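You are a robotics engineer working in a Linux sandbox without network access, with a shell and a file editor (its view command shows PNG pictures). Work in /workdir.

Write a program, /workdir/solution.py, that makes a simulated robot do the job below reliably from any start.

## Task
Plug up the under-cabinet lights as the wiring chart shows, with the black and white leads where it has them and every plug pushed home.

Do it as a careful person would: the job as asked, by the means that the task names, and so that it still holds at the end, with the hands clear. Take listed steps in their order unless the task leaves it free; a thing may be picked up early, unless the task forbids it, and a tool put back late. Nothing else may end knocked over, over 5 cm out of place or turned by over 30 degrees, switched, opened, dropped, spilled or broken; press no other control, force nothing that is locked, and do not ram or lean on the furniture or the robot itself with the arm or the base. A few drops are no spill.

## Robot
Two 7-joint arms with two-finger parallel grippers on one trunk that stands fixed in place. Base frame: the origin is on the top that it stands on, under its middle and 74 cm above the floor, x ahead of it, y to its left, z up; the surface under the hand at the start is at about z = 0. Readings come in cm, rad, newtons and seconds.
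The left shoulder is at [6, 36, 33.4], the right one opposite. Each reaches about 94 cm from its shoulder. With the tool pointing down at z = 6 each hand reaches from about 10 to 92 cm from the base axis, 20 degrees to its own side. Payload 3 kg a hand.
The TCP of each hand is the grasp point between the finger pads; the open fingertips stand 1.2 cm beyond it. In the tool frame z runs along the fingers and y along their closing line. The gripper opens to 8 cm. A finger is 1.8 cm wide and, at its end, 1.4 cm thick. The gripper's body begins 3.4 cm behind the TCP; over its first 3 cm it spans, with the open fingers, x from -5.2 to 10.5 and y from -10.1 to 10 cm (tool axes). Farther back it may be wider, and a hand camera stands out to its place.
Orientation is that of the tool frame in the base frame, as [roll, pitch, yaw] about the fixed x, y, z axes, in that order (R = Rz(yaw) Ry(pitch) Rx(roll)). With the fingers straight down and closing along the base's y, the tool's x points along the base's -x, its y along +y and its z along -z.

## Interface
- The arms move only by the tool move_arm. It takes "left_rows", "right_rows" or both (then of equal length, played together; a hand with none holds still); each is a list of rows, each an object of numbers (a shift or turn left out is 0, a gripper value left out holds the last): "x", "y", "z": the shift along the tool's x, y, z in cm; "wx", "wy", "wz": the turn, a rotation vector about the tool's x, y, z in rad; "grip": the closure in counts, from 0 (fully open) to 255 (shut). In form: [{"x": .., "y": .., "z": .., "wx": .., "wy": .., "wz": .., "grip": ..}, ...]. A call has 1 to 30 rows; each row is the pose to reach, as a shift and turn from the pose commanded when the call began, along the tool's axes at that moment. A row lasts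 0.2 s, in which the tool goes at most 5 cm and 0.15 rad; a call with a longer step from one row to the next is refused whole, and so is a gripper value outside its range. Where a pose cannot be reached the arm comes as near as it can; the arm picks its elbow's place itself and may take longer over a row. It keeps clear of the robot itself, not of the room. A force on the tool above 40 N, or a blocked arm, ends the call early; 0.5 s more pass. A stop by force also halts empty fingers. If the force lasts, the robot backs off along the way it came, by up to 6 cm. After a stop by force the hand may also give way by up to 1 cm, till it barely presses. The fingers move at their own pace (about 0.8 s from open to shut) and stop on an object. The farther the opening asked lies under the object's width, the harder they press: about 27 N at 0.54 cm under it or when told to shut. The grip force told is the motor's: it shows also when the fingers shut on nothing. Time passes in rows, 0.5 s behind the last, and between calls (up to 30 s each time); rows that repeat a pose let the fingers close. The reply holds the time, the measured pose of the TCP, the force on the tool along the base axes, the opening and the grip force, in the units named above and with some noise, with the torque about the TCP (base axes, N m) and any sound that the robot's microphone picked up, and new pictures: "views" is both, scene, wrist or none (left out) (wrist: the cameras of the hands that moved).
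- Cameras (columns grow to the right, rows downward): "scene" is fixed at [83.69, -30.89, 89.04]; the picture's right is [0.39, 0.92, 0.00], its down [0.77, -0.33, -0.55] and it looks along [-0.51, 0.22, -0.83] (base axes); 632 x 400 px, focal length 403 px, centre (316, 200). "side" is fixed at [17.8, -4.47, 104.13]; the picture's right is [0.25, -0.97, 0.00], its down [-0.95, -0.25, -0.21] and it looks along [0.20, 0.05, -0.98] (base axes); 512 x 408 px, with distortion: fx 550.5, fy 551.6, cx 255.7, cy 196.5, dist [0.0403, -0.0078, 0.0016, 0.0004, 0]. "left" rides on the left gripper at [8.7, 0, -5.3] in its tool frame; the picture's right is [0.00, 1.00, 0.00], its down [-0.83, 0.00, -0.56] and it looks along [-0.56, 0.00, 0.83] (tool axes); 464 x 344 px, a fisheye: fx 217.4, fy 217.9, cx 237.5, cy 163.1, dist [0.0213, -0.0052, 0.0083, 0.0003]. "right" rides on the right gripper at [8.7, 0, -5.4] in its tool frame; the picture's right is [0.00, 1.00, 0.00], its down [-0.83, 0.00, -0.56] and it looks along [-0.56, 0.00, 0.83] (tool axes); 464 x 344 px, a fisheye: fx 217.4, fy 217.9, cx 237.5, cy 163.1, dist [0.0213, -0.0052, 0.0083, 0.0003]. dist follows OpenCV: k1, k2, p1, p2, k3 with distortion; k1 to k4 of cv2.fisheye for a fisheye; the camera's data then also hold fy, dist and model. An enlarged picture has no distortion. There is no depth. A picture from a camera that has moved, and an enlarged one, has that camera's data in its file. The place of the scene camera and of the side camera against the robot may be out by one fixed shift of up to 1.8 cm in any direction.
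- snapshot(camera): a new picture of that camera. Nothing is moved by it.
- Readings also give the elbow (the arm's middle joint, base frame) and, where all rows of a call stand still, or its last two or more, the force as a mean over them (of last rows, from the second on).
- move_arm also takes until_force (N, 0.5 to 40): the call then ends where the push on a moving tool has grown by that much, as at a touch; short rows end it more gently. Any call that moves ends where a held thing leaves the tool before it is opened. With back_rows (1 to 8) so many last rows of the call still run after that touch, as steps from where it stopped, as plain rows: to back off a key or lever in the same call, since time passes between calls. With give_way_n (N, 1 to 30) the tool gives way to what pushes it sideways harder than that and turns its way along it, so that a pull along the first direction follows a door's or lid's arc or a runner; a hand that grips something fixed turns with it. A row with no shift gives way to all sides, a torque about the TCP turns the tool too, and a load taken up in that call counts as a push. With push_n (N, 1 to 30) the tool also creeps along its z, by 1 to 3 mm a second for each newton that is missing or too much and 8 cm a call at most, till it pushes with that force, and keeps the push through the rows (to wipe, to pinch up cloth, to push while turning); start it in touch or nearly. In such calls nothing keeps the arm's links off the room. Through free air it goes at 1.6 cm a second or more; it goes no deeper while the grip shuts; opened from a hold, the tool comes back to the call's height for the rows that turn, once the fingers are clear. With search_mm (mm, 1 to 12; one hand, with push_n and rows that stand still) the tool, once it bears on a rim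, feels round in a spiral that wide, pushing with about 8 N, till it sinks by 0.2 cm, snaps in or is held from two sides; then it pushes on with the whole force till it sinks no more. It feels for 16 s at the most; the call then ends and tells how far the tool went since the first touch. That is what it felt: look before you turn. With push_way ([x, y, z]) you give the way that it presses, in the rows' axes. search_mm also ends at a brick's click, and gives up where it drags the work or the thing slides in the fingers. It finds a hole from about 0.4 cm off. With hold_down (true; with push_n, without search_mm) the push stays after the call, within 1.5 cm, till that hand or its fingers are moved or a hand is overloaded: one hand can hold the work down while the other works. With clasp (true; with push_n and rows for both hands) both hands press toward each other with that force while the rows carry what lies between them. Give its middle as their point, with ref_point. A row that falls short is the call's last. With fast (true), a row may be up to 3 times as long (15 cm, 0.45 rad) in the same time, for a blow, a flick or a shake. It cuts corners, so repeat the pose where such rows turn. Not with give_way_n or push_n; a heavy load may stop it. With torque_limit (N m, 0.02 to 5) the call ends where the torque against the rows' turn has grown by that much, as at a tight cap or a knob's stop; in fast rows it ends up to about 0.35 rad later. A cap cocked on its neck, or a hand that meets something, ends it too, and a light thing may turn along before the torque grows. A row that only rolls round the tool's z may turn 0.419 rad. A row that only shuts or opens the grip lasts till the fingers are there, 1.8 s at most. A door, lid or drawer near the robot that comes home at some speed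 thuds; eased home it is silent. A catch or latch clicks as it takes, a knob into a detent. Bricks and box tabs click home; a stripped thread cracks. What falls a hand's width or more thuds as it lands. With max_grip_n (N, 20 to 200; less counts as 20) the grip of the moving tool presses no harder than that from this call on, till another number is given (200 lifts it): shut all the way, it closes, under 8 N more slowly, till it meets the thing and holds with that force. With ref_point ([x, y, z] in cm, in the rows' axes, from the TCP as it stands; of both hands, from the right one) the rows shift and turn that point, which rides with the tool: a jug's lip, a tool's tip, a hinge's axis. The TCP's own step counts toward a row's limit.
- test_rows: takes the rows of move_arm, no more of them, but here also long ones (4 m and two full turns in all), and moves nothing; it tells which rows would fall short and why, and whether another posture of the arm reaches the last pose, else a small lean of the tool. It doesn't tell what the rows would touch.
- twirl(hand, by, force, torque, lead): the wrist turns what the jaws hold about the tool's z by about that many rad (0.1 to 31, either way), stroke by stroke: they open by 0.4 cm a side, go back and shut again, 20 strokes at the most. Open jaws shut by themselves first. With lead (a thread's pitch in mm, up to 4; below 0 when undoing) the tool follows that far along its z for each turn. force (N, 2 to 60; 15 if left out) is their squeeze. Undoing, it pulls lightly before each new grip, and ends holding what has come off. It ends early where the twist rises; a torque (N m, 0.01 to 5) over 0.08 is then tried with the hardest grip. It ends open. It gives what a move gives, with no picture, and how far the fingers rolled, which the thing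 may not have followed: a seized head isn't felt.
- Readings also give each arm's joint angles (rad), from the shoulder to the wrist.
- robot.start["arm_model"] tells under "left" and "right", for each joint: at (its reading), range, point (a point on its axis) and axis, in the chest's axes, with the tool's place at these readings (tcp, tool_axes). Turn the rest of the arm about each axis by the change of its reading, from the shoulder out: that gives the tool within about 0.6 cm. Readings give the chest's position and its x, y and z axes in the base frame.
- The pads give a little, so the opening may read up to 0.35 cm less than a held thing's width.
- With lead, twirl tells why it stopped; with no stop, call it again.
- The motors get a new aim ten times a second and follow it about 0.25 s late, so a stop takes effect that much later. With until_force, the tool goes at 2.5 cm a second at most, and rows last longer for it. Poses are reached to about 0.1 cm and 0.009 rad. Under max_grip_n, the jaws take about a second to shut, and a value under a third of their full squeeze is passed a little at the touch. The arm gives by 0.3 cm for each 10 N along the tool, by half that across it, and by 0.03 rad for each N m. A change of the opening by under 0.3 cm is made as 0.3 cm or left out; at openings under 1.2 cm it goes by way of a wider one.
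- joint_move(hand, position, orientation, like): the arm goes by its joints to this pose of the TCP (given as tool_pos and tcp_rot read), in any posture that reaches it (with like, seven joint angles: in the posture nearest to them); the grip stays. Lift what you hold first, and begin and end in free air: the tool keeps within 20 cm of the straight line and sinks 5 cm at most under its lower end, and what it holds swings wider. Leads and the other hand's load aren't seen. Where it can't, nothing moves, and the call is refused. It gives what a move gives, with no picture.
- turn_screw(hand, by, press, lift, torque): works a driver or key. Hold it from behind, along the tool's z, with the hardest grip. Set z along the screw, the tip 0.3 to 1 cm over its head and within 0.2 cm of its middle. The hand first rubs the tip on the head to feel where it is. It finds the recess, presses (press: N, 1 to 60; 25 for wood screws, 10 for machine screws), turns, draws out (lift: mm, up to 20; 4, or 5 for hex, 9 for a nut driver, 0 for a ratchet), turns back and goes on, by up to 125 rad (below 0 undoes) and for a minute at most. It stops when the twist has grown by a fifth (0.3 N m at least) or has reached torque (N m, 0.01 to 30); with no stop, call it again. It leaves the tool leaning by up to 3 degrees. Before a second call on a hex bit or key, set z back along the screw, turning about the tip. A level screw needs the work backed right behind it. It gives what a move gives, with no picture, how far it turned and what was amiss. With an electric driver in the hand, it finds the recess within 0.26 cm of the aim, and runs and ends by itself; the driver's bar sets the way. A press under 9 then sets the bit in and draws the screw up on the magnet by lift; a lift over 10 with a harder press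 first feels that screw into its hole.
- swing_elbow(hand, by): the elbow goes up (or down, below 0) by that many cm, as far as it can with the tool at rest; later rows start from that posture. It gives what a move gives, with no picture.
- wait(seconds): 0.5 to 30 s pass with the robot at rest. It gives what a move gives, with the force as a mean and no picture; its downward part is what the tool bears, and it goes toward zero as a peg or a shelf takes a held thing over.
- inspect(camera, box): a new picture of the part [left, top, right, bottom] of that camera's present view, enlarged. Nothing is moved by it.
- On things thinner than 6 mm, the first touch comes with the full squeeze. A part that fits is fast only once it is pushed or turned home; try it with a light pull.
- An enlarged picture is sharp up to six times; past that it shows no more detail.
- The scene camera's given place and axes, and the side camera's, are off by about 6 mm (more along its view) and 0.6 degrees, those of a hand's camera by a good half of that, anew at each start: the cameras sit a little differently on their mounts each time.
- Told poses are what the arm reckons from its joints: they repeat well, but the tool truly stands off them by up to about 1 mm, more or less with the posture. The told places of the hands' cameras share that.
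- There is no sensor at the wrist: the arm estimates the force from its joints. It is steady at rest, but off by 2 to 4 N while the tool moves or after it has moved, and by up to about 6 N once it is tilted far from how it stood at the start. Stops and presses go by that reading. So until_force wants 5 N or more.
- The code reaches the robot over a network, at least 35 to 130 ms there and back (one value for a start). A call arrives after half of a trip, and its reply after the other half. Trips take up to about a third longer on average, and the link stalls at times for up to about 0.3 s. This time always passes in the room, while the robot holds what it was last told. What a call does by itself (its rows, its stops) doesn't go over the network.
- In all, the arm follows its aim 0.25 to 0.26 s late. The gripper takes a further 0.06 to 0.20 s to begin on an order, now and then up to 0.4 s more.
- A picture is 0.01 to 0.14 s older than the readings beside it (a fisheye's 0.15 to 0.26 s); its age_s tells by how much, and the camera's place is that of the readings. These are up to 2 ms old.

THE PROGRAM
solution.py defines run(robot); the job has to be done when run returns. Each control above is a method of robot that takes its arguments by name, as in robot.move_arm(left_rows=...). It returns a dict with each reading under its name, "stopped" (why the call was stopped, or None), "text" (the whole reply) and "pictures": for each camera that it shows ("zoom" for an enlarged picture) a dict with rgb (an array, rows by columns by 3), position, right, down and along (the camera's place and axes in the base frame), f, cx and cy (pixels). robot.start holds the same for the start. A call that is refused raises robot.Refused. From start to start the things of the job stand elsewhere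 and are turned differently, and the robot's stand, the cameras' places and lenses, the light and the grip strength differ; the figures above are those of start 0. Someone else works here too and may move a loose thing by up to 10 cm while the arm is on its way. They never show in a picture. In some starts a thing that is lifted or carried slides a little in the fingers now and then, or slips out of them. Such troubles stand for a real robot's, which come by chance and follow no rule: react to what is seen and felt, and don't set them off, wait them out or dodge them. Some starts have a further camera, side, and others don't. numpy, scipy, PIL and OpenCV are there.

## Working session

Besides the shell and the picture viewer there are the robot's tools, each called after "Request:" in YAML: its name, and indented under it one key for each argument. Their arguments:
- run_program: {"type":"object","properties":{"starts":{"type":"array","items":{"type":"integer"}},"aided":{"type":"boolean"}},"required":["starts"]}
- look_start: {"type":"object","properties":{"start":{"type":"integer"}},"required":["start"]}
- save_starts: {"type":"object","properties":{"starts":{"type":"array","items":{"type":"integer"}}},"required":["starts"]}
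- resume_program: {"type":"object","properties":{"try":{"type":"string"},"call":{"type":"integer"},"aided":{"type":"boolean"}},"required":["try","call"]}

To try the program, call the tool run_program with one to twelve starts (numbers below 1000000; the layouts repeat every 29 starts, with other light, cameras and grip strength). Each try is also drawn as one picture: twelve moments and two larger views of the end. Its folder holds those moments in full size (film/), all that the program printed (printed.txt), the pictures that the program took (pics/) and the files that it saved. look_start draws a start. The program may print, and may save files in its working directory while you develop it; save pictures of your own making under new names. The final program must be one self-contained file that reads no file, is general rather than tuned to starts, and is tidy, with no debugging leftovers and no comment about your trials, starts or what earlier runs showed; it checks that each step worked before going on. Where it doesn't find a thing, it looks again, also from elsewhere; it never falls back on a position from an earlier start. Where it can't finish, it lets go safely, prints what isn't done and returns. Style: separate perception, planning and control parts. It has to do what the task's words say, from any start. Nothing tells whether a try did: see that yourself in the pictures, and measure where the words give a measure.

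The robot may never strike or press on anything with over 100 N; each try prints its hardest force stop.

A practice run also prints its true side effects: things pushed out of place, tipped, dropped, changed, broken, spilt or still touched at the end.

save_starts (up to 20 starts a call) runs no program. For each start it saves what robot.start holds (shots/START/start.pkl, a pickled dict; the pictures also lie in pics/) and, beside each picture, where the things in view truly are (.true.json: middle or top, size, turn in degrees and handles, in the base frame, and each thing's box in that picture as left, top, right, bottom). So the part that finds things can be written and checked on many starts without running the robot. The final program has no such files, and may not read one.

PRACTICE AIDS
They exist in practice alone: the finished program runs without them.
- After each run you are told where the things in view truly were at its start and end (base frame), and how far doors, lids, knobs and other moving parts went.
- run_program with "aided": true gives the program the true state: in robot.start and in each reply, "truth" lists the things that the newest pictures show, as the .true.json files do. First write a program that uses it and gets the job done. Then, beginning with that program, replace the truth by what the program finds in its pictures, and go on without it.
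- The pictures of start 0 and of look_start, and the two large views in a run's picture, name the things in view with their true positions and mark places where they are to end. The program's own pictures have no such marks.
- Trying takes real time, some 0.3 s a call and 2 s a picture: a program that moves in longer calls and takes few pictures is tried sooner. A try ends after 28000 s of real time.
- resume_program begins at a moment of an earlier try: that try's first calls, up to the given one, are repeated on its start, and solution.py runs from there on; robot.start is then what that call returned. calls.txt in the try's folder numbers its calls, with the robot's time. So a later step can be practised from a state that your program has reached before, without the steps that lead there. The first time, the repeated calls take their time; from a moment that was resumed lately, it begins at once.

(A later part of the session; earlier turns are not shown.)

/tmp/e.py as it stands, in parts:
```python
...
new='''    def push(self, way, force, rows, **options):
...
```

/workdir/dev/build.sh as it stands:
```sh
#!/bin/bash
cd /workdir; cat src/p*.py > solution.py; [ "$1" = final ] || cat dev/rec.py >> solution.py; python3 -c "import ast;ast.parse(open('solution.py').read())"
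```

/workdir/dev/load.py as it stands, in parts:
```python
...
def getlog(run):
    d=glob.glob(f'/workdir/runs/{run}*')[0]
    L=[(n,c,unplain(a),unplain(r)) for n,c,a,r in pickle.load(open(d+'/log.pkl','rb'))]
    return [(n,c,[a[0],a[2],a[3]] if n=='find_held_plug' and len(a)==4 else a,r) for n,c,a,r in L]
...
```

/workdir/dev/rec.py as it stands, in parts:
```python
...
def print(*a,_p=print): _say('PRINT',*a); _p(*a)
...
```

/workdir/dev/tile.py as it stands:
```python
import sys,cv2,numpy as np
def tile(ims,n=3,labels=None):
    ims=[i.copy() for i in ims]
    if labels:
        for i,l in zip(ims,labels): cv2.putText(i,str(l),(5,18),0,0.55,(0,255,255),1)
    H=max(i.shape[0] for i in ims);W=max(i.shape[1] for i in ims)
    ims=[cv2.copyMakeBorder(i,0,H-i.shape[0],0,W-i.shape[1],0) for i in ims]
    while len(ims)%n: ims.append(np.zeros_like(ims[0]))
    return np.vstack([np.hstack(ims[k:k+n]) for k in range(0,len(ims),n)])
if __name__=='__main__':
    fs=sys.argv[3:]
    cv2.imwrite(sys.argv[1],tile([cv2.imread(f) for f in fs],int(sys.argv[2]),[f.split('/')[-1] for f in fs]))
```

View /workdir/runs/041_start183/film.png

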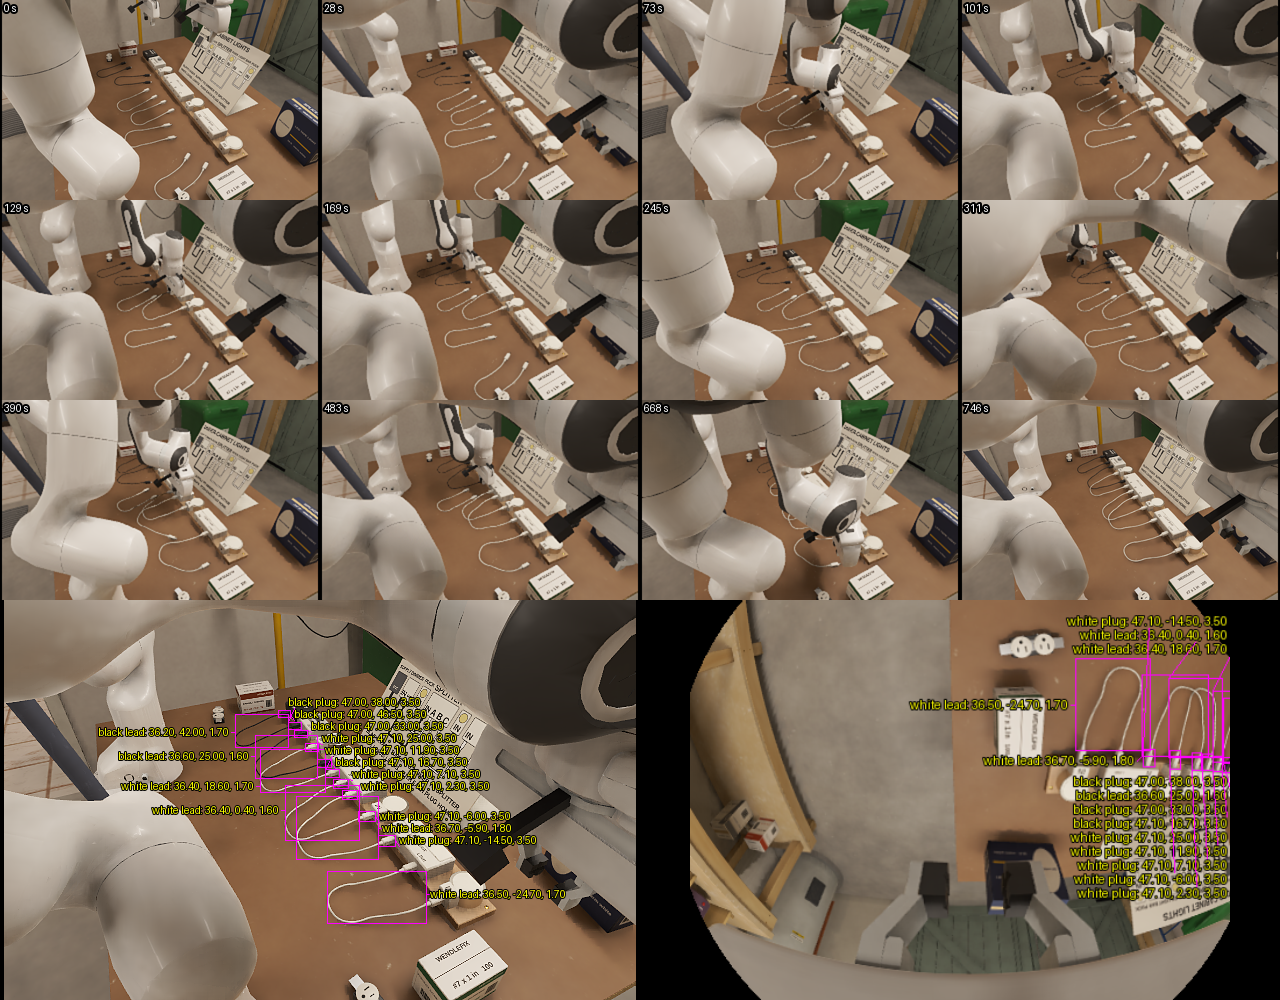

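```bash
cd /workdir && dev/build.sh final && cp solution.py dev/sol_final.py; wc solution.py; tail -15 solution.py; grep -n -i -E "open\(|pickle|truth|imwrite|\.save|debug|trial|TODO|start [0-9]" solution.py; awk 'length>120' solution.py | wc -l; python3 -m pyflakes solution.py 2>&1 | head
```

```text
 1586  9287 78357 solution.py
            except Mishap as mishap:
                print(f"The {hand.side} hand didn't get to its rest: {mishap}")
        missing = [name for socket, name in enumerate(SOCKETS) if socket not in self.seated]
        print("Not plugged: " + ", ".join(missing) if missing else "Every plug is home.")


def run(robot):
    job = Job(robot)
    try:
        job.prepare()
        job.work()
    except (Mishap, robot.Refused) as trouble:
        print(f"Stopped: {trouble}")
    finally:
        job.finish()
680:    def outline(trial):
681:        return view.project(guess.stepped(trial).apply(points)), normals
0
python3.13: No module named pyflakes
```

Request:
run_program:
  starts: [187,188,189,190,191,192,193,194,195,196,197,198]

```text
start 187: the program ran to its end; ended at 693 s after 339 calls; force stops 0; side effects: none; picture: runs/042_start187/film.png
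truly, at the start (base frame, cm): black lead middle [23.9, 39.7, 0.3]; black plug middle [34.9, 43.4, 0.7], turned -89.0 degrees; black plug middle [35.0, 36.4, 0.7], turned -89.0 degrees; black lead middle [26.7, 20.4, 0.3]; black plug middle [34.8, 28.7, 0.7], turned -62.0 degrees; black plug middle [38.1, 22.5, 0.7], turned -62.0 degrees; white lead middle [26.3, 8.3, 0.3]; white plug middle [35.7, 15.2, 0.7], turned -71.0 degrees; white plug middle [37.9, 8.6, 0.7], turned -71.0 degrees; white lead middle [29.1, 2.2, 0.3]; white plug middle [40.6, 2.2, 0.7], turned -103.0 degrees; white plug middle [38.6, -4.4, 0.7], turned -106.0 degrees; white lead middle [20.4, -4.6, 0.3]; white plug middle [31.4, -0.7, 0.7], turned -90.0 degrees; white plug middle [31.6, -7.8, 0.7], turned -88.0 degrees; white lead middle [29.0, -26.7, 0.3]
truly, at the end (base frame, cm): black lead middle [36.2, 42.4, 1.7]; black plug middle [47.0, 46.5, 3.5], turned -90.0 degrees; black plug middle [47.0, 38.0, 3.5], turned -90.0 degrees; black lead middle [36.6, 25.0, 1.6]; black plug middle [47.0, 33.0, 3.5], turned -90.0 degrees; black plug middle [47.1, 16.7, 3.5], turned -90.0 degrees; white lead middle [36.8, 16.2, 1.8]; white plug middle [47.1, 25.0, 3.5], turned -90.0 degrees; white plug middle [47.1, 11.9, 3.5], turned -90.0 degrees; white lead middle [37.1, 3.3, 1.7]; white plug middle [47.1, 7.1, 3.5], turned -90.0 degrees; white plug middle [47.1, -6.0, 3.5], turned -90.0 degrees; white lead middle [36.7, -6.4, 1.6]; white plug middle [47.1, 2.3, 3.5], turned -90.0 degrees; white plug middle [47.1, -14.5, 3.5], turned -90.0 degrees; white lead middle [36.2, -26.5, 1.7]
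Every plug is home.

start 188: the program ran to its end; ended at 770 s after 361 calls; force stops 0; side effects: none; picture: runs/042_start188/film.png
truly, at the start (base frame, cm): black lead middle [31.8, 49.0, 0.3]; black plug middle [43.3, 50.8, 0.7], turned -99.0 degrees; black plug middle [42.2, 43.9, 0.7], turned -99.0 degrees; black lead middle [28.1, 34.6, 0.3]; black plug middle [39.7, 35.0, 0.7], turned -106.0 degrees; black plug middle [37.8, 28.2, 0.7], turned -106.0 degrees; white lead middle [30.1, 14.9, 0.4]; white plug middle [40.6, 20.8, 0.7], turned -76.0 degrees; white plug middle [41.3, 13.7, 0.7], turned -75.0 degrees; white lead middle [24.1, 6.7, 0.3]; white plug middle [35.3, 9.2, 0.7], turned -98.0 degrees; white plug middle [35.0, 2.3, 0.7], turned -95.0 degrees; white lead middle [28.8, -9.0, 0.3]; white plug middle [40.2, -6.7, 0.7], turned -96.0 degrees; white plug middle [39.4, -13.6, 0.7], turned -96.0 degrees; white lead middle [29.4, -22.1, 0.3]
truly, at the end (base frame, cm): black lead middle [36.2, 47.5, 1.6]; black plug middle [47.0, 51.5, 3.5], turned -90.0 degrees; black plug middle [47.0, 43.0, 3.5], turned -90.0 degrees; black lead middle [36.6, 30.0, 1.6]; black plug middle [47.0, 38.0, 3.5], turned -90.0 degrees; black plug middle [47.1, 21.7, 3.5], turned -90.0 degrees; white lead middle [36.7, 21.8, 1.5]; white plug middle [47.1, 30.0, 3.5], turned -90.0 degrees; white plug middle [47.1, 16.9, 3.5], turned -90.0 degrees; white lead middle [36.4, 4.9, 1.6]; white plug middle [47.1, 12.1, 3.5], turned -90.0 degrees; white plug middle [47.1, -1.0, 3.5], turned -90.0 degrees; white lead middle [36.6, -1.2, 1.8]; white plug middle [47.1, 7.3, 3.5], turned -90.0 degrees; white plug middle [47.1, -9.5, 3.5], turned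 -90.0 degrees; white lead middle [36.2, -22.0, 1.7]
Every plug is home.

start 189: the program ran to its end; ended at 718 s after 350 calls; force stops 0; side effects: none; picture: runs/042_start189/film.png
truly, at the start (base frame, cm): black lead middle [17.4, 11.1, 0.3]; black plug middle [28.8, 11.7, 0.7], turned -106.0 degrees; black plug middle [27.1, 4.3, 0.7], turned -106.0 degrees; black lead middle [29.6, 3.3, 0.3]; black plug middle [38.9, 10.1, 0.7], turned -71.0 degrees; black plug middle [41.2, 3.5, 0.7], turned -71.0 degrees; white lead middle [24.5, -8.1, 0.3]; white plug middle [36.6, -8.9, 0.7], turned -111.0 degrees; white plug middle [33.1, -15.4, 0.7], turned -108.0 degrees; white lead middle [31.6, -16.8, 0.3]; white plug middle [43.1, -18.8, 0.7], turned -118.0 degrees; white plug middle [39.8, -25.0, 0.7], turned -118.0 degrees; white lead middle [26.9, -39.8, 0.3]; white plug middle [37.7, -37.4, 0.7], turned -88.0 degrees; white plug middle [38.0, -44.4, 0.7], turned -88.0 degrees; white lead middle [17.3, -52.2, 0.3]
truly, at the end (base frame, cm): black lead middle [36.2, 17.6, 1.7]; black plug middle [47.1, 21.5, 3.5], turned -90.0 degrees; black plug middle [47.1, 13.0, 3.5], turned -90.0 degrees; black lead middle [36.6, -0.3, 1.7]; black plug middle [47.1, 8.0, 3.5], turned -90.0 degrees; black plug middle [47.1, -8.3, 3.5], turned -90.0 degrees; white lead middle [36.4, -6.4, 1.6]; white plug middle [47.1, 0.0, 3.5], turned -90.0 degrees; white plug middle [47.1, -13.1, 3.5], turned -90.0 degrees; white lead middle [36.4, -23.8, 1.6]; white plug middle [47.1, -17.9, 3.5], turned -90.0 degrees; white plug middle [47.1, -31.0, 3.5], turned -90.0 degrees; white lead middle [36.7, -30.4, 1.8]; white plug middle [47.1, -22.7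, 3.5], turned -90.0 degrees; white plug middle [47.1, -39.5, 3.5], turned -90.0 degrees; white lead middle [36.2, -52.3, 1.7]
Every plug is home.

start 190: the program ran to its end; ended at 711 s after 345 calls; force stops 0; side effects: none; picture: runs/042_start190/film.png
truly, at the start (base frame, cm): black lead middle [30.8, 32.6, 0.3]; black plug middle [41.9, 35.8, 0.7], turned -92.0 degrees; black plug middle [41.7, 28.8, 0.7], turned -92.0 degrees; black lead middle [32.1, 29.9, 0.3]; black plug middle [43.5, 32.4, 0.7], turned -95.0 degrees; black plug middle [42.9, 25.4, 0.7], turned -95.0 degrees; white lead middle [28.1, 9.0, 0.3]; white plug middle [36.5, 17.0, 0.7], turned -64.0 degrees; white plug middle [39.6, 10.7, 0.7], turned -64.0 degrees; white lead middle [32.0, -6.9, 0.6]; white plug middle [39.4, 1.9, 0.7], turned -60.0 degrees; white plug middle [42.9, -4.2, 0.7], turned -60.0 degrees; white lead middle [24.9, -6.3, 0.3]; white plug middle [36.5, -7.1, 0.7], turned -111.0 degrees; white plug middle [34.0, -13.6, 0.7], turned -111.0 degrees; white lead middle [27.9, -18.6, 0.3]
truly, at the end (base frame, cm): black lead middle [36.6, 40.0, 1.6]; black plug middle [47.1, 46.5, 3.5], turned -90.0 degrees; black plug middle [47.1, 38.0, 3.5], turned -90.0 degrees; black lead middle [37.4, 27.4, 1.7]; black plug middle [47.1, 33.0, 3.5], turned -90.0 degrees; black plug middle [47.1, 16.7, 3.5], turned -90.0 degrees; white lead middle [36.4, 18.3, 1.7]; white plug middle [47.1, 25.0, 3.5], turned -90.0 degrees; white plug middle [47.1, 11.9, 3.5], turned -90.0 degrees; white lead middle [36.5, 0.3, 1.7]; white plug middle [47.1, 7.1, 3.5], turned -90.0 degrees; white plug middle [47.1, -6.0, 3.5], turned -90.0 degrees; white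 lead middle [36.7, -6.1, 1.7]; white plug middle [47.1, 2.3, 3.5], turned -90.0 degrees; white plug middle [47.1, -14.5, 3.5], turned -90.0 degrees; white lead middle [36.2, -26.5, 1.7]
Every plug is home.

start 191: the program ran to its end; ended at 733 s after 363 calls; force stops 0; side effects: none; picture: runs/042_start191/film.png
truly, at the start (base frame, cm): black lead middle [18.8, 19.2, 0.3]; black plug middle [30.4, 19.7, 0.7], turned -105.0 degrees; black plug middle [28.6, 13.0, 0.7], turned -105.0 degrees; black lead middle [29.9, 7.0, 0.3]; black plug middle [41.4, 5.8, 0.7], turned -113.0 degrees; black plug middle [38.7, -0.6, 0.7], turned -113.0 degrees; white lead middle [32.2, -15.2, 0.3]; white plug middle [42.2, -9.2, 0.7], turned -76.0 degrees; white plug middle [43.8, -16.0, 0.7], turned -76.0 degrees; white lead middle [28.9, -24.5, 0.3]; white plug middle [39.8, -20.4, 0.7], turned -87.0 degrees; white plug middle [40.1, -27.4, 0.7], turned -88.0 degrees; white lead middle [24.3, -29.1, 0.3]; white plug middle [35.4, -32.7, 0.7], turned -125.0 degrees; white plug middle [31.3, -38.4, 0.7], turned -125.0 degrees; white lead middle [30.9, -43.5, 0.3]
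truly, at the end (base frame, cm): black lead middle [36.4, 18.8, 1.7]; black plug middle [47.1, 21.5, 3.5], turned -90.0 degrees; black plug middle [47.1, 13.0, 3.5], turned -90.0 degrees; black lead middle [36.6, 0.0, 1.6]; black plug middle [47.1, 8.0, 3.5], turned -90.0 degrees; black plug middle [47.1, -8.3, 3.5], turned -90.0 degrees; white lead middle [36.4, -6.6, 1.7]; white plug middle [47.1, 0.0, 3.5], turned -90.0 degrees; white plug middle [47.1, -13.1, 3.5], turned -90.0 degrees; white lead middle [36.4, -24.6, 1.7]; white plug middle [47.1, -17.9, 3.5], turned -90.0 degrees; white plug middle [47.1, -31.0, 3.5], turned -90.0 degrees; white lead middle [36.7, -30.8, 1.6]; white plug middle [47.1, -22.7, 3.5], turned -90.0 degrees; white plug middle [47.1, -39.5, 3.5], turned -90.0 degrees; white lead middle [36.3, -52.8, 1.7]
Every plug is home.

start 192: the program ran to its end; ended at 673 s after 320 calls; force stops 0; side effects: none; picture: runs/042_start192/film.png
truly, at the start (base frame, cm): black lead middle [31.5, 35.8, 0.3]; black plug middle [38.9, 44.8, 0.7], turned -57.0 degrees; black plug middle [42.7, 38.9, 0.7], turned -57.0 degrees; black lead middle [25.1, 17.4, 0.4]; black plug middle [35.9, 21.6, 0.7], turned -86.0 degrees; black plug middle [36.3, 14.6, 0.7], turned -86.0 degrees; white lead middle [31.7, 15.2, 0.3]; white plug middle [43.0, 18.0, 0.7], turned -94.0 degrees; white plug middle [42.5, 11.0, 0.7], turned -94.0 degrees; white lead middle [31.2, -3.0, 0.3]; white plug middle [42.3, 0.5, 0.7], turned -90.0 degrees; white plug middle [42.2, -6.5, 0.7], turned -90.0 degrees; white lead middle [24.3, -8.6, 0.4]; white plug middle [35.7, -10.8, 0.7], turned -118.0 degrees; white plug middle [32.3, -17.0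, 0.7], turned -119.0 degrees; white lead middle [24.1, -24.4, 0.3]
truly, at the end (base frame, cm): black lead middle [36.2, 42.5, 1.7]; black plug middle [47.1, 46.5, 3.5], turned -90.0 degrees; black plug middle [47.1, 38.0, 3.5], turned -90.0 degrees; black lead middle [36.6, 24.8, 1.8]; black plug middle [47.1, 33.0, 3.5], turned -90.0 degrees; black plug middle [47.1, 16.7, 3.5], turned -90.0 degrees; white lead middle [36.4, 18.9, 1.7]; white plug middle [47.1, 25.0, 3.5], turned -90.0 degrees; white plug middle [47.1, 11.9, 3.5], turned -90.0 degrees; white lead middle [36.4, 0.4, 1.7]; white plug middle [47.1, 7.1, 3.5], turned -90.0 degrees; white plug middle [47.1, -6.0, 3.5], turned -90.0 degrees; white lead middle [36.7, -6.0, 1.8]; white plug middle [47.1, 2.3, 3.5], turned -90.0 degrees; white plug middle [47.1, -14.5, 3.5], turned -90.0 degrees; white lead middle [36.2, -26.5, 1.7]
Every plug is home.

start 193: the program ran to its end; ended at 687 s after 338 calls; force stops 0; side effects: none; picture: runs/042_start193/film.png
truly, at the start (base frame, cm): black lead middle [30.0, 52.3, 0.3]; black plug middle [41.6, 52.1, 0.7], turned -109.0 degrees; black plug middle [39.4, 45.5, 0.7], turned -109.0 degrees; black lead middle [33.0, 32.1, 0.3]; black plug middle [44.0, 35.6, 0.7], turned -90.0 degrees; black plug middle [44.0, 28.6, 0.7], turned -90.0 degrees; white lead middle [32.3, 22.1, 0.3]; white plug middle [43.8, 23.4, 0.7], turned -101.0 degrees; white plug middle [42.5, 16.5, 0.7], turned -101.0 degrees; white lead middle [26.9, 0.4, 0.3]; white plug middle [37.3, 5.9, 0.7], turned -70.0 degrees; white plug middle [38.1, -0.7, 0.7], turned -79.0 degrees; white lead middle [29.2, -10.2, 0.3]; white plug middle [40.0, -6.4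, 0.7], turned -84.0 degrees; white plug middle [40.5, -13.3, 0.7], turned -89.0 degrees; white lead middle [19.4, -11.7, 0.3]
truly, at the end (base frame, cm): black lead middle [36.2, 47.1, 1.7]; black plug middle [47.0, 51.5, 3.5], turned -90.0 degrees; black plug middle [47.1, 43.0, 3.5], turned -90.0 degrees; black lead middle [36.8, 29.0, 1.8]; black plug middle [47.1, 38.0, 3.5], turned -90.0 degrees; black plug middle [47.1, 21.7, 3.5], turned -90.0 degrees; white lead middle [36.4, 23.3, 1.7]; white plug middle [47.1, 30.0, 3.5], turned -90.0 degrees; white plug middle [47.1, 16.9, 3.5], turned -90.0 degrees; white lead middle [36.4, 5.5, 1.6]; white plug middle [47.1, 12.1, 3.5], turned -90.0 degrees; white plug middle [47.1, -1.0, 3.5], turned -90.0 degrees; white lead middle [36.7, -1.3, 1.8]; white plug middle [47.1, 7.3, 3.5], turned -90.0 degrees; white plug middle [47.1, -9.5, 3.5], turned -90.0 degrees; white lead middle [36.2, -22.4, 1.7]
Every plug is home.

start 194: the program ran to its end; ended at 691 s after 341 calls; force stops 0; side effects: none; picture: runs/042_start194/film.png
truly, at the start (base frame, cm): black lead middle [29.7, 29.6, 0.3]; black plug middle [37.3, 37.8, 0.7], turned -54.0 degrees; black plug middle [41.3, 32.1, 0.7], turned -54.0 degrees; black lead middle [22.5, 20.2, 0.3]; black plug middle [33.3, 24.5, 0.7], turned -85.0 degrees; black plug middle [33.8, 17.5, 0.7], turned -84.0 degrees; white lead middle [29.4, 13.3, 0.4]; white plug middle [40.7, 10.8, 0.7], turned -121.0 degrees; white plug middle [37.4, 4.7, 0.7], turned -121.0 degrees; white lead middle [28.5, -6.6, 0.3]; white plug middle [39.5, -3.2, 0.7], turned -90.0 degrees; white plug middle [39.5, -10.2, 0.7], turned -90.0 degrees; white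 lead middle [24.7, -22.4, 0.3]; white plug middle [31.1, -12.6, 0.7], turned -52.0 degrees; white plug middle [35.4, -18.1, 0.7], turned -52.0 degrees; white lead middle [29.1, -26.4, 0.3]
truly, at the end (base frame, cm): black lead middle [36.3, 38.7, 1.7]; black plug middle [47.0, 41.5, 3.5], turned -90.0 degrees; black plug middle [47.1, 33.0, 3.5], turned -90.0 degrees; black lead middle [36.6, 19.8, 1.6]; black plug middle [47.1, 28.0, 3.5], turned -90.0 degrees; black plug middle [47.1, 11.7, 3.5], turned -90.0 degrees; white lead middle [36.4, 13.6, 1.7]; white plug middle [47.1, 20.0, 3.5], turned -90.0 degrees; white plug middle [47.1, 6.9, 3.5], turned -90.0 degrees; white lead middle [36.4, -4.3, 1.6]; white plug middle [47.1, 2.1, 3.5], turned -90.0 degrees; white plug middle [47.1, -11.0, 3.5], turned -90.0 degrees; white lead middle [37.8, -14.1, 1.9]; white plug middle [47.1, -2.7, 3.5], turned -90.0 degrees; white plug middle [47.1, -19.5, 3.5], turned -90.0 degrees; white lead middle [37.3, -28.2, 1.8]
Every plug is home.

start 195: the program ran to its end; ended at 783 s after 379 calls; force stops 0; side effects: none; picture: runs/042_start195/film.png
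truly, at the start (base frame, cm): black lead middle [30.3, 29.4, 0.3]; black plug middle [41.3, 33.1, 0.7], turned -89.0 degrees; black plug middle [41.4, 26.1, 0.7], turned -89.0 degrees; black lead middle [29.7, 12.0, 0.3]; black plug middle [41.2, 13.6, 0.7], turned -100.0 degrees; black plug middle [40.0, 6.7, 0.7], turned -100.0 degrees; white lead middle [30.8, -4.8, 0.3]; white plug middle [40.5, 1.6, 0.7], turned -74.0 degrees; white plug middle [42.4, -5.2, 0.7], turned -74.0 degrees; white lead middle [27.4, -17.8, 0.5]; white plug middle [37.4, -12.2, 0.7], turned -77.0 degrees; white plug middle [38.9, -19.1, 0.7], turned -77.0 degrees; white lead middle [19.3, -16.7, 0.3]; white plug middle [30.5, -13.6, 0.7], turned -92.0 degrees; white plug middle [30.2, -20.6, 0.7], turned -92.0 degrees; white lead middle [29.8, -32.0, 0.3]
truly, at the end (base frame, cm): black lead middle [36.2, 27.1, 1.7]; black plug middle [47.1, 31.5, 3.5], turned -90.0 degrees; black plug middle [47.1, 23.0, 3.5], turned -90.0 degrees; black lead middle [36.6, 9.8, 1.6]; black plug middle [47.1, 18.0, 3.5], turned -90.0 degrees; black plug middle [47.1, 1.7, 3.5], turned -90.0 degrees; white lead middle [36.4, 3.3, 1.7]; white plug middle [47.1, 10.0, 3.5], turned -90.0 degrees; white plug middle [47.1, -3.1, 3.5], turned -90.0 degrees; white lead middle [36.5, -14.1, 1.7]; white plug middle [47.1, -7.9, 3.5], turned -90.0 degrees; white plug middle [47.1, -21.0, 3.5], turned -90.0 degrees; white lead middle [36.7, -21.1, 1.7]; white plug middle [47.1, -12.7, 3.5], turned -90.0 degrees; white plug middle [47.1, -29.5, 3.5], turned -90.0 degrees; white lead middle [36.2, -42.0, 1.7]
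Every plug is home.

start 196: the program ran to its end; ended at 656 s after 324 calls; force stops 0; side effects: none; picture: runs/042_start196/film.png
truly, at the start (base frame, cm): black lead middle [23.4, 22.7, 0.3]; black plug middle [35.0, 22.4, 0.7], turned -109.0 degrees; black plug middle [32.7, 15.8, 0.7], turned -109.0 degrees; black lead middle [22.1, 8.8, 0.3]; black plug middle [33.7, 7.7, 0.7], turned -113.0 degrees; black plug middle [30.9, 1.2, 0.7], turned -113.0 degrees; white lead middle [32.8, 2.3, 0.3]; white plug middle [44.2, 4.4, 0.7], turned -97.0 degrees; white plug middle [43.3, -2.6, 0.7], turned -97.0 degrees; white lead middle [24.7, -8.9, 0.3]; white plug middle [35.9, -6.0, 0.7], turned -93.0 degrees; white plug middle [35.6, -13.0, 0.7], turned -93.0 degrees; white lead middle [30.8, -33.4, 0.3]; white plug middle [39.7, -25.9, 0.7], turned -67.0 degrees; white plug middle [42.4, -32.4, 0.7], turned -67.0 degrees; white lead middle [24.0, -44.5, 0.3]
truly, at the end (base frame, cm): black lead middle [36.2, 27.5, 1.7]; black plug middle [47.1, 31.5, 3.5], turned -90.0 degrees; black plug middle [47.1, 23.0, 3.5], turned -90.0 degrees; black lead middle [36.6, 9.8, 1.8]; black plug middle [47.1, 18.0, 3.5], turned -90.0 degrees; black plug middle [47.1, 1.7, 3.5], turned -90.0 degrees; white lead middle [36.4, 4.0, 1.7]; white plug middle [47.1, 10.0, 3.5], turned -90.0 degrees; white plug middle [47.1, -3.1, 3.5], turned -90.0 degrees; white lead middle [36.4, -14.3, 1.6]; white plug middle [47.1, -7.9, 3.5], turned -90.0 degrees; white plug middle [47.1, -21.0, 3.5], turned -90.0 degrees; white lead middle [36.7, -21.3, 1.8]; white plug middle [47.1, -12.7, 3.5], turned -90.0 degrees; white plug middle [47.1, -29.5,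 3.5], turned -90.0 degrees; white lead middle [36.2, -42.0, 1.8]
Every plug is home.

start 197: the program ran to its end; ended at 724 s after 356 calls; force stops 0; side effects: none; picture: runs/042_start197/film.png
truly, at the start (base frame, cm): black lead middle [28.3, 53.3, 0.3]; black plug middle [39.6, 55.9, 0.7], turned -95.0 degrees; black plug middle [39.1, 48.9, 0.7], turned -95.0 degrees; black lead middle [26.2, 33.3, 0.3]; black plug middle [37.1, 37.2, 0.7], turned -88.0 degrees; black plug middle [37.4, 30.2, 0.7], turned -88.0 degrees; white lead middle [28.1, 18.0, 0.3]; white plug middle [38.2, 23.6, 0.7], turned -78.0 degrees; white plug middle [39.6, 16.8, 0.7], turned -78.0 degrees; white lead middle [32.9, 6.5, 0.3]; white plug middle [43.9, 10.3, 0.7], turned -88.0 degrees; white plug middle [44.1, 3.3, 0.7], turned -88.0 degrees; white lead middle [29.2, -8.7, 0.3]; white plug middle [39.9, -4.0, 0.7], turned -84.0 degrees; white plug middle [40.6, -11.0, 0.7], turned -84.0 degrees; white lead middle [22.4, -17.9, 0.3]
truly, at the end (base frame, cm): black lead middle [36.2, 47.6, 1.7]; black plug middle [47.0, 51.5, 3.5], turned -90.0 degrees; black plug middle [47.0, 43.0, 3.5], turned -90.0 degrees; black lead middle [36.6, 29.9, 1.7]; black plug middle [47.0, 38.0, 3.5], turned -90.0 degrees; black plug middle [47.1, 21.7, 3.5], turned -90.0 degrees; white lead middle [36.4, 23.3, 1.6]; white plug middle [47.1, 30.0, 3.5], turned -90.0 degrees; white plug middle [47.1, 16.9, 3.5], turned -90.0 degrees; white lead middle [36.4, 5.7, 1.6]; white plug middle [47.1, 12.1, 3.5], turned -90.0 degrees; white plug middle [47.1, -1.0, 3.5], turned -90.0 degrees; white lead middle [36.7, -1.2, 1.7]; white plug middle [47.1, 7.3, 3.5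], turned -90.0 degrees; white plug middle [47.1, -9.5, 3.5], turned -90.0 degrees; white lead middle [36.2, -21.5, 1.7]
Every plug is home.

start 198: the program ran to its end; ended at 658 s after 320 calls; force stops 0; side effects: none; picture: runs/042_start198/film.png
truly, at the start (base frame, cm): black lead middle [26.9, 39.0, 0.3]; black plug middle [38.4, 37.2, 0.7], turned -116.0 degrees; black plug middle [35.3, 31.0, 0.7], turned -116.0 degrees; black lead middle [26.9, 26.4, 0.3]; black plug middle [38.3, 24.6, 0.7], turned -117.0 degrees; black plug middle [35.2, 18.3, 0.7], turned -117.0 degrees; white lead middle [28.3, 6.1, 0.3]; white plug middle [38.5, 11.7, 0.7], turned -79.0 degrees; white plug middle [39.9, 4.9, 0.7], turned -79.0 degrees; white lead middle [26.4, -8.6, 0.3]; white plug middle [37.6, -5.5, 0.7], turned -92.0 degrees; white plug middle [37.3, -12.5, 0.7], turned -92.0 degrees; white lead middle [22.8, -20.3, 0.3]; white plug middle [34.2, -18.0, 0.7], turned -96.0 degrees; white plug middle [33.5, -24.9, 0.7], turned -96.0 degrees; white lead middle [23.4, -39.3, 0.3]
truly, at the end (base frame, cm): black lead middle [36.2, 32.0, 1.7]; black plug middle [47.1, 36.5, 3.5], turned -90.0 degrees; black plug middle [47.1, 28.0, 3.5], turned -90.0 degrees; black lead middle [36.6, 15.0, 1.7]; black plug middle [47.1, 23.0, 3.5], turned -90.0 degrees; black plug middle [47.1, 6.7, 3.5], turned -90.0 degrees; white lead middle [36.4, 8.6, 1.6]; white plug middle [47.1, 15.0, 3.5], turned -90.0 degrees; white plug middle [47.1, 1.9, 3.5], turned -90.0 degrees; white lead middle [36.4, -9.3, 1.6]; white plug middle [47.1, -2.9, 3.5], turned -90.0 degrees; white plug middle [47.1, -16.0, 3.5], turned -90.0 degrees; white lead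 middle [36.7, -16.2, 1.7]; white plug middle [47.1, -7.7, 3.5], turned -90.0 degrees; white plug middle [47.1, -24.5, 3.5], turned -90.0 degrees; white lead middle [36.2, -36.6, 1.7]
Every plug is home.
```

```bash
cd /workdir; ls runs/033_start154 runs/042_start187 runs/042_start187/film; grep -rl "truly" runs/033_start154 | head; cat runs/042_start187/printed.txt | head
```

```text
runs/033_start154:
calls.txt
film
film.png
log.pkl
log.txt
pics
printed.txt
solution.py

runs/042_start187:
calls.txt
film
film.png
pics
printed.txt
solution.py

runs/042_start187/film:
00_0s.png
01_26s.png
02_72s.png
03_97s.png
04_120s.png
05_157s.png
06_224s.png
07_281s.png
08_353s.png
09_440s.png
10_612s.png
11_693s.png
runs/033_start154/solution.py
Every plug is home.
```

View /workdir/runs/042_start197/film.png

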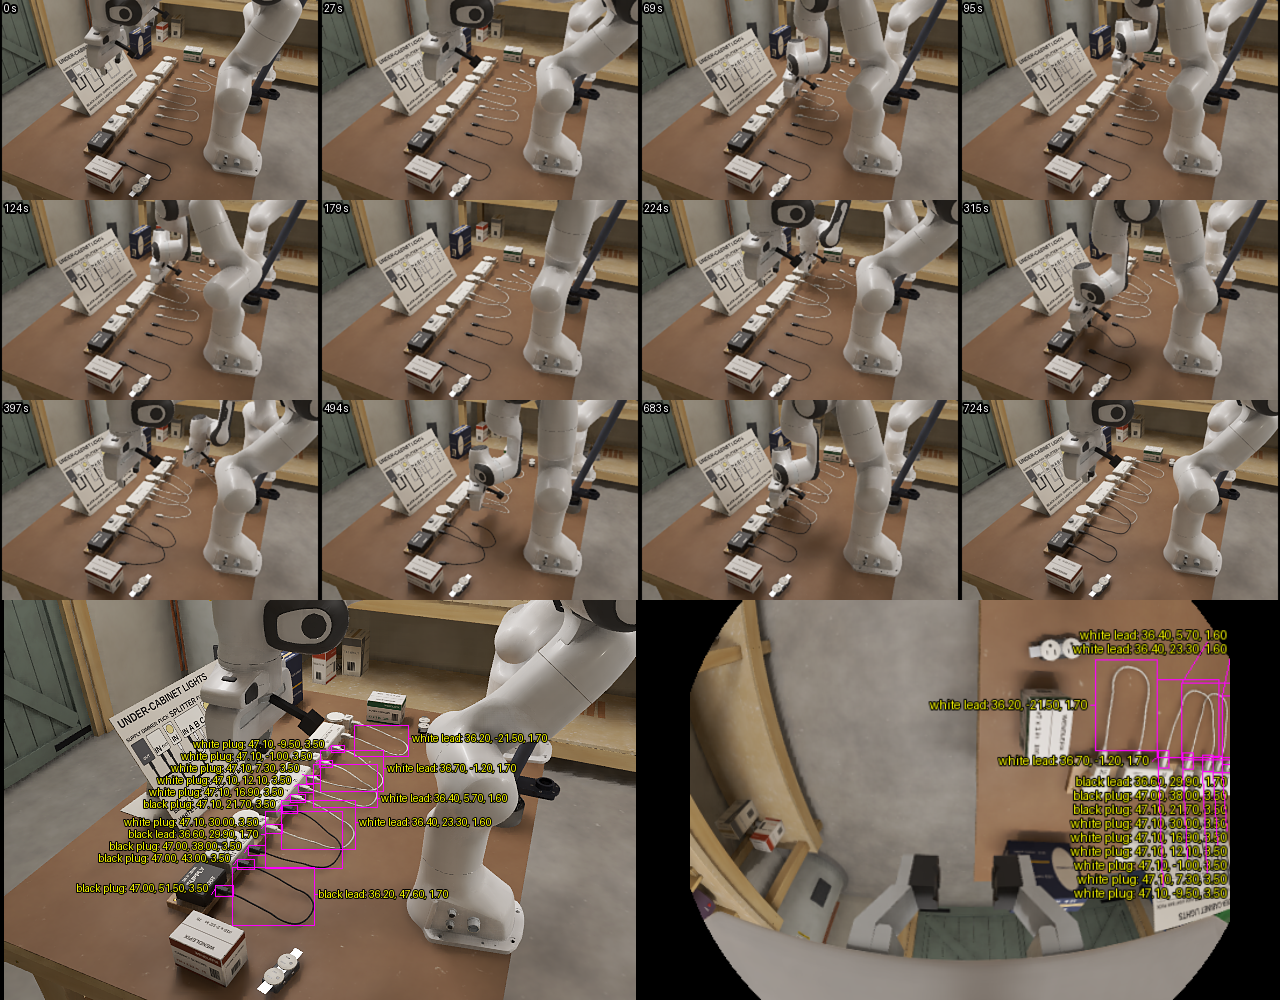

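```bash
cd /workdir && cat > dev/t_seq.py <<'EOF'
exec(open('/workdir/dev/load.py').read())
for run in sys.argv[1:]:
    L=[x for x in getlog(run) if x[0]=='call']
    for i,(n,c,a,r) in enumerate(L):
        if 'ref_point' in a and 'left_rows' in a:
            s='left'
            print(run,'---')
            for j in range(i-3,i+4):
                n,c,a,r=L[j]
                if s+'_tool_pos' not in r: continue
                print(c, {k:v for k,v in a.items() if k in('push_n','search_mm','until_force')}, r[s+'_tool_pos'], r[s+'_tcp_rot'], r[s+'_contact_force'], r[s+'_moment'], r[s+'_finger_gap'], r.get('heard'))
EOF
python3 dev/t_seq.py 041_start183
```

```text
041_start183 ---
60 {'until_force': 6.0} [45.29, 7.08, 4.25] [-3.141, 0.01, 3.141] [-1.6, 0.5, 0.9] [-0.12, -0.27, 0.03] 1.22 None
61 {'until_force': 6.0} [46.21, 7.17, 4.25] [3.138, 0.004, 3.141] [-3.0, -0.2, 0.4] [0.0, -0.26, 0.0] 1.22 None
62 {'push_n': 30.0, 'search_mm': 6.0} [46.97, 7.15, 4.2] [3.117, -0.011, -3.131] [-1.9, -0.2, 0.5] [-0.12, -0.31, -0.03] 1.22 snap
63 {'push_n': 30.0} [47.02, 7.16, 4.19] [3.11, -0.026, 3.14] [-29.2, 2.8, 9.5] [0.0, -0.18, 0.12] 1.22 None
64 {'push_n': 4.0} [47.01, 7.16, 4.17] [3.115, -0.014, -3.141] [-4.9, 0.6, 1.6] [-0.01, -0.3, 0.01] 1.22 None
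65 {} [47.11, 7.13, 4.19] [3.119, -0.005, -3.141] [-2.5, -0.4, 0.7] [-0.01, -0.37, 0.04] 2.21 None
66 {} [47.09, 7.13, 7.19] [3.119, -0.005, -3.14] [-1.9, 0.0, -0.4] [0.06, -0.17, -0.05] 2.21 None
041_start183 ---
82 {'until_force': 6.0} [45.35, 33.01, 4.23] [3.14, 0.021, -3.14] [-2.5, 0.0, 0.7] [-0.07, -0.35, 0.01] 1.22 None
83 {'until_force': 6.0} [46.25, 33.07, 4.23] [-3.14, 0.014, 3.137] [-1.2, 1.0, 0.5] [-0.09, -0.18, 0.11] 1.22 None
84 {'push_n': 30.0, 'search_mm': 6.0} [46.98, 33.1, 4.23] [-3.133, -0.01, 3.133] [-3.1, -0.1, 0.6] [-0.03, -0.28, 0.14] 1.22 snap
85 {'push_n': 30.0} [47.03, 33.11, 4.2] [-3.135, -0.032, 3.134] [-31.6, 1.4, 12.2] [-0.03, -0.1, 0.14] 1.22 None
86 {'push_n': 4.0} [47.01, 33.11, 4.17] [-3.131, -0.012, 3.135] [-2.5, -1.1, 2.0] [0.11, -0.17, 0.09] 1.22 None
87 {} [47.07, 33.09, 4.2] [-3.131, -0.012, 3.133] [-1.7, -0.2, 1.1] [0.07, -0.13, 0.11] 2.21 None
88 {} [47.06, 33.16, 7.29] [-3.131, -0.01, 3.135] [-1.2, -0.4, -0.3] [0.01, -0.21, -0.05] 2.21 None
041_start183 ---
128 {'until_force': 6.0} [45.37, 38.04, 4.28] [-3.141, 0.021, 3.133] [-2.7, -0.5, 0.9] [0.0, -0.25, 0.22] 1.22 None
129 {'until_force': 6.0} [46.23, 38.09, 4.24] [3.142, 0.019, -3.142] [-6.1, -0.2, 2.4] [-0.13, -0.25, 0.15] 1.22 None
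130 {'push_n': 30.0, 'search_mm': 6.0} [46.98, 38.09, 4.31] [3.136, -0.019, -3.142] [-4.0, -0.4, 0.0] [-0.12, -0.22, 0.17] 1.22 snap
131 {'push_n': 30.0} [47.02, 38.09, 4.29] [3.138, -0.038, -3.14] [-31.1, -0.7, 10.8] [-0.04, -0.24, 0.14] 1.22 None
132 {'push_n': 4.0} [46.99, 38.09, 4.26] [3.138, -0.019, -3.14] [-3.6, 0.0, 1.0] [-0.12, -0.42, 0.19] 1.22 None
133 {} [47.0, 38.09, 4.26] [3.138, -0.019, -3.14] [-3.5, 0.1, 1.0] [-0.12, -0.43, 0.19] 2.21 None
134 {} [46.9, 38.06, 7.24] [3.138, -0.019, -3.141] [-1.6, 0.4, 1.0] [0.04, -0.21, 0.02] 2.21 None
041_start183 ---
150 {'until_force': 6.0} [45.31, 46.52, 4.24] [3.066, 0.026, 3.126] [-2.0, -0.1, 0.8] [-0.01, -0.31, 0.12] 1.22 None
151 {'until_force': 6.0} [46.11, 46.44, 4.25] [3.063, 0.017, 3.133] [-1.9, 0.0, 1.2] [0.01, -0.12, 0.16] 1.22 None
152 {'push_n': 30.0, 'search_mm': 6.0} [46.9, 46.53, 4.33] [3.061, -0.009, 3.141] [-3.3, 0.6, 1.5] [-0.13, -0.3, 0.04] 1.22 snap
153 {'push_n': 30.0} [46.94, 46.54, 4.32] [3.063, -0.026, 3.138] [-28.7, -1.8, 10.7] [-0.13, -0.19, 0.18] 1.22 None
154 {'push_n': 4.0} [46.91, 46.54, 4.3] [3.062, -0.012, 3.135] [-3.0, 0.8, 1.7] [-0.09, -0.27, 0.2] 1.22 None
155 {} [46.91, 46.54, 4.29] [3.062, -0.012, 3.135] [-2.9, 0.2, 2.1] [-0.09, -0.34, 0.12] 2.21 None
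156 {} [46.89, 46.53, 7.33] [3.062, -0.01, 3.135] [-1.6, 1.1, 0.0] [-0.01, -0.12, -0.12] 2.21 None
041_start183 ---
218 {'until_force': 6.0} [45.29, 16.72, 4.29] [-3.141, 0.021, -3.141] [-3.2, 0.1, 0.9] [-0.17, -0.42, 0.07] 1.22 None
219 {'until_force': 6.0} [46.16, 16.72, 4.26] [-3.141, 0.019, -3.141] [-5.8, 0.2, 0.5] [-0.17, -0.34, 0.04] 1.22 None
220 {'push_n': 30.0, 'search_mm': 6.0} [46.96, 16.75, 4.28] [3.123, -0.014, 3.14] [-3.3, -0.4, 0.0] [-0.01, -0.21, 0.06] 1.22 snap
221 {'push_n': 30.0} [46.99, 16.75, 4.27] [3.117, -0.03, 3.137] [-28.5, -1.1, 8.2] [0.02, -0.15, 0.18] 1.22 None
222 {'push_n': 4.0} [46.97, 16.75, 4.24] [3.122, -0.014, 3.138] [-5.3, 1.4, 1.1] [0.0, -0.25, 0.05] 1.22 None
223 {} [47.06, 16.71, 4.24] [3.121, -0.014, 3.138] [-1.1, 0.8, 1.4] [-0.13, -0.17, 0.06] 2.21 None
224 {} [46.99, 16.72, 7.26] [3.121, -0.014, 3.138] [-0.5, -0.3, -0.7] [0.06, -0.02, 0.0] 2.21 None
041_start183 ---
257 {'until_force': 6.0} [45.43, 25.04, 4.25] [3.133, -0.002, -3.136] [-2.6, 0.2, 0.6] [-0.07, -0.25, 0.15] 1.22 None
258 {'until_force': 6.0} [46.31, 25.03, 4.24] [3.136, 0.005, -3.135] [-1.8, 0.0, 0.2] [-0.11, -0.06, 0.14] 1.22 None
259 {'push_n': 30.0, 'search_mm': 6.0} [47.04, 25.08, 4.34] [3.11, -0.028, 3.122] [-4.1, -0.5, 2.2] [-0.05, -0.42, 0.13] 1.22 snap
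260 {'push_n': 30.0} [47.13, 25.05, 4.28] [3.105, -0.045, 3.138] [-27.8, -2.5, 7.7] [0.06, -0.24, 0.25] 1.22 None
261 {'push_n': 4.0} [47.12, 25.05, 4.26] [3.108, -0.033, 3.14] [-4.9, 0.5, -0.7] [0.06, -0.27, 0.14] 1.22 None
262 {} [47.17, 25.04, 4.3] [3.112, -0.025, 3.14] [-2.7, 0.6, 0.8] [-0.07, -0.37, 0.19] 2.21 None
263 {} [47.19, 25.12, 7.34] [3.112, -0.025, 3.14] [-1.3, -0.3, 0.4] [0.08, -0.14, 0.02] 2.21 None
041_start183 ---
279 {'until_force': 6.0} [44.92, 11.96, 4.48] [3.134, -0.002, 3.138] [-3.6, -0.2, 1.1] [-0.01, -0.38, 0.15] 1.22 None
280 {'until_force': 6.0} [45.86, 11.94, 4.4] [3.128, 0.002, -3.137] [-6.0, -0.5, 2.5] [-0.04, -0.35, 0.16] 1.22 None
281 {'push_n': 30.0, 'search_mm': 6.0} [46.61, 11.97, 4.44] [3.119, -0.019, -3.14] [-3.6, -0.2, 1.4] [0.02, -0.4, 0.05] 1.22 snap
282 {'push_n': 30.0} [46.65, 11.97, 4.42] [3.112, -0.035, 3.14] [-30.9, 1.9, 10.4] [0.02, -0.24, 0.15] 1.22 None
283 {'push_n': 4.0} [46.62, 11.97, 4.39] [3.117, -0.021, -3.141] [-2.4, -0.6, 1.7] [0.13, -0.29, 0.07] 1.22 None
284 {} [46.62, 11.97, 4.39] [3.117, -0.021, -3.141] [-2.2, -0.5, 1.6] [0.11, -0.33, 0.1] 2.21 None
285 {} [46.68, 11.95, 7.43] [3.117, -0.019, -3.141] [-1.2, 0.0, -0.9] [0.06, -0.09, 0.0] 2.21 None
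```

```bash
cd /workdir && ls runs/042_start197/pics | grep png | tail -14; tail -50 runs/042_start197/calls.txt | cut -c1-110 | grep -n inspect
```

```text
364_zoom.png
366_zoom.png
377_zoom.png
379_zoom.png
381_zoom.png
383_zoom.png
385_zoom.png
387_zoom.png
389_zoom.png
391_zoom.png
395_zoom.png
397_zoom.png
399_zoom.png
402_zoom.png
1:307 638.3 s inspect
2:308 638.4 s inspect
5:311 647.5 s inspect
11:317 664.0 s inspect
13:319 668.2 s inspect
23:329 687.8 s inspect
25:331 690.1 s inspect
27:333 692.2 s inspect
29:335 694.3 s inspect
31:337 696.6 s inspect
33:339 698.8 s inspect
35:341 701.0 s inspect
37:343 703.1 s inspect
41:347 712.0 s inspect
43:349 714.3 s inspect
45:351 716.4 s inspect
47:353 718.7 s inspect
```

```bash
cd /workdir && python3 - <<'EOF'
from PIL import Image
names="377 379 381 383 385 387 389 391 395 397 399 402".split()
W=Image.new('RGB',(4*340,3*340))
for i,n in enumerate(names):
    im=Image.open(f'runs/042_start197/pics/{n}_zoom.png').convert('RGB')
    w,h=im.size
    W.paste(im.resize((340,340),Image.LANCZOS),((i%4)*340,(i//4)*340))
W.save('dev/t.png')
EOF
```

```text
(no output)
```

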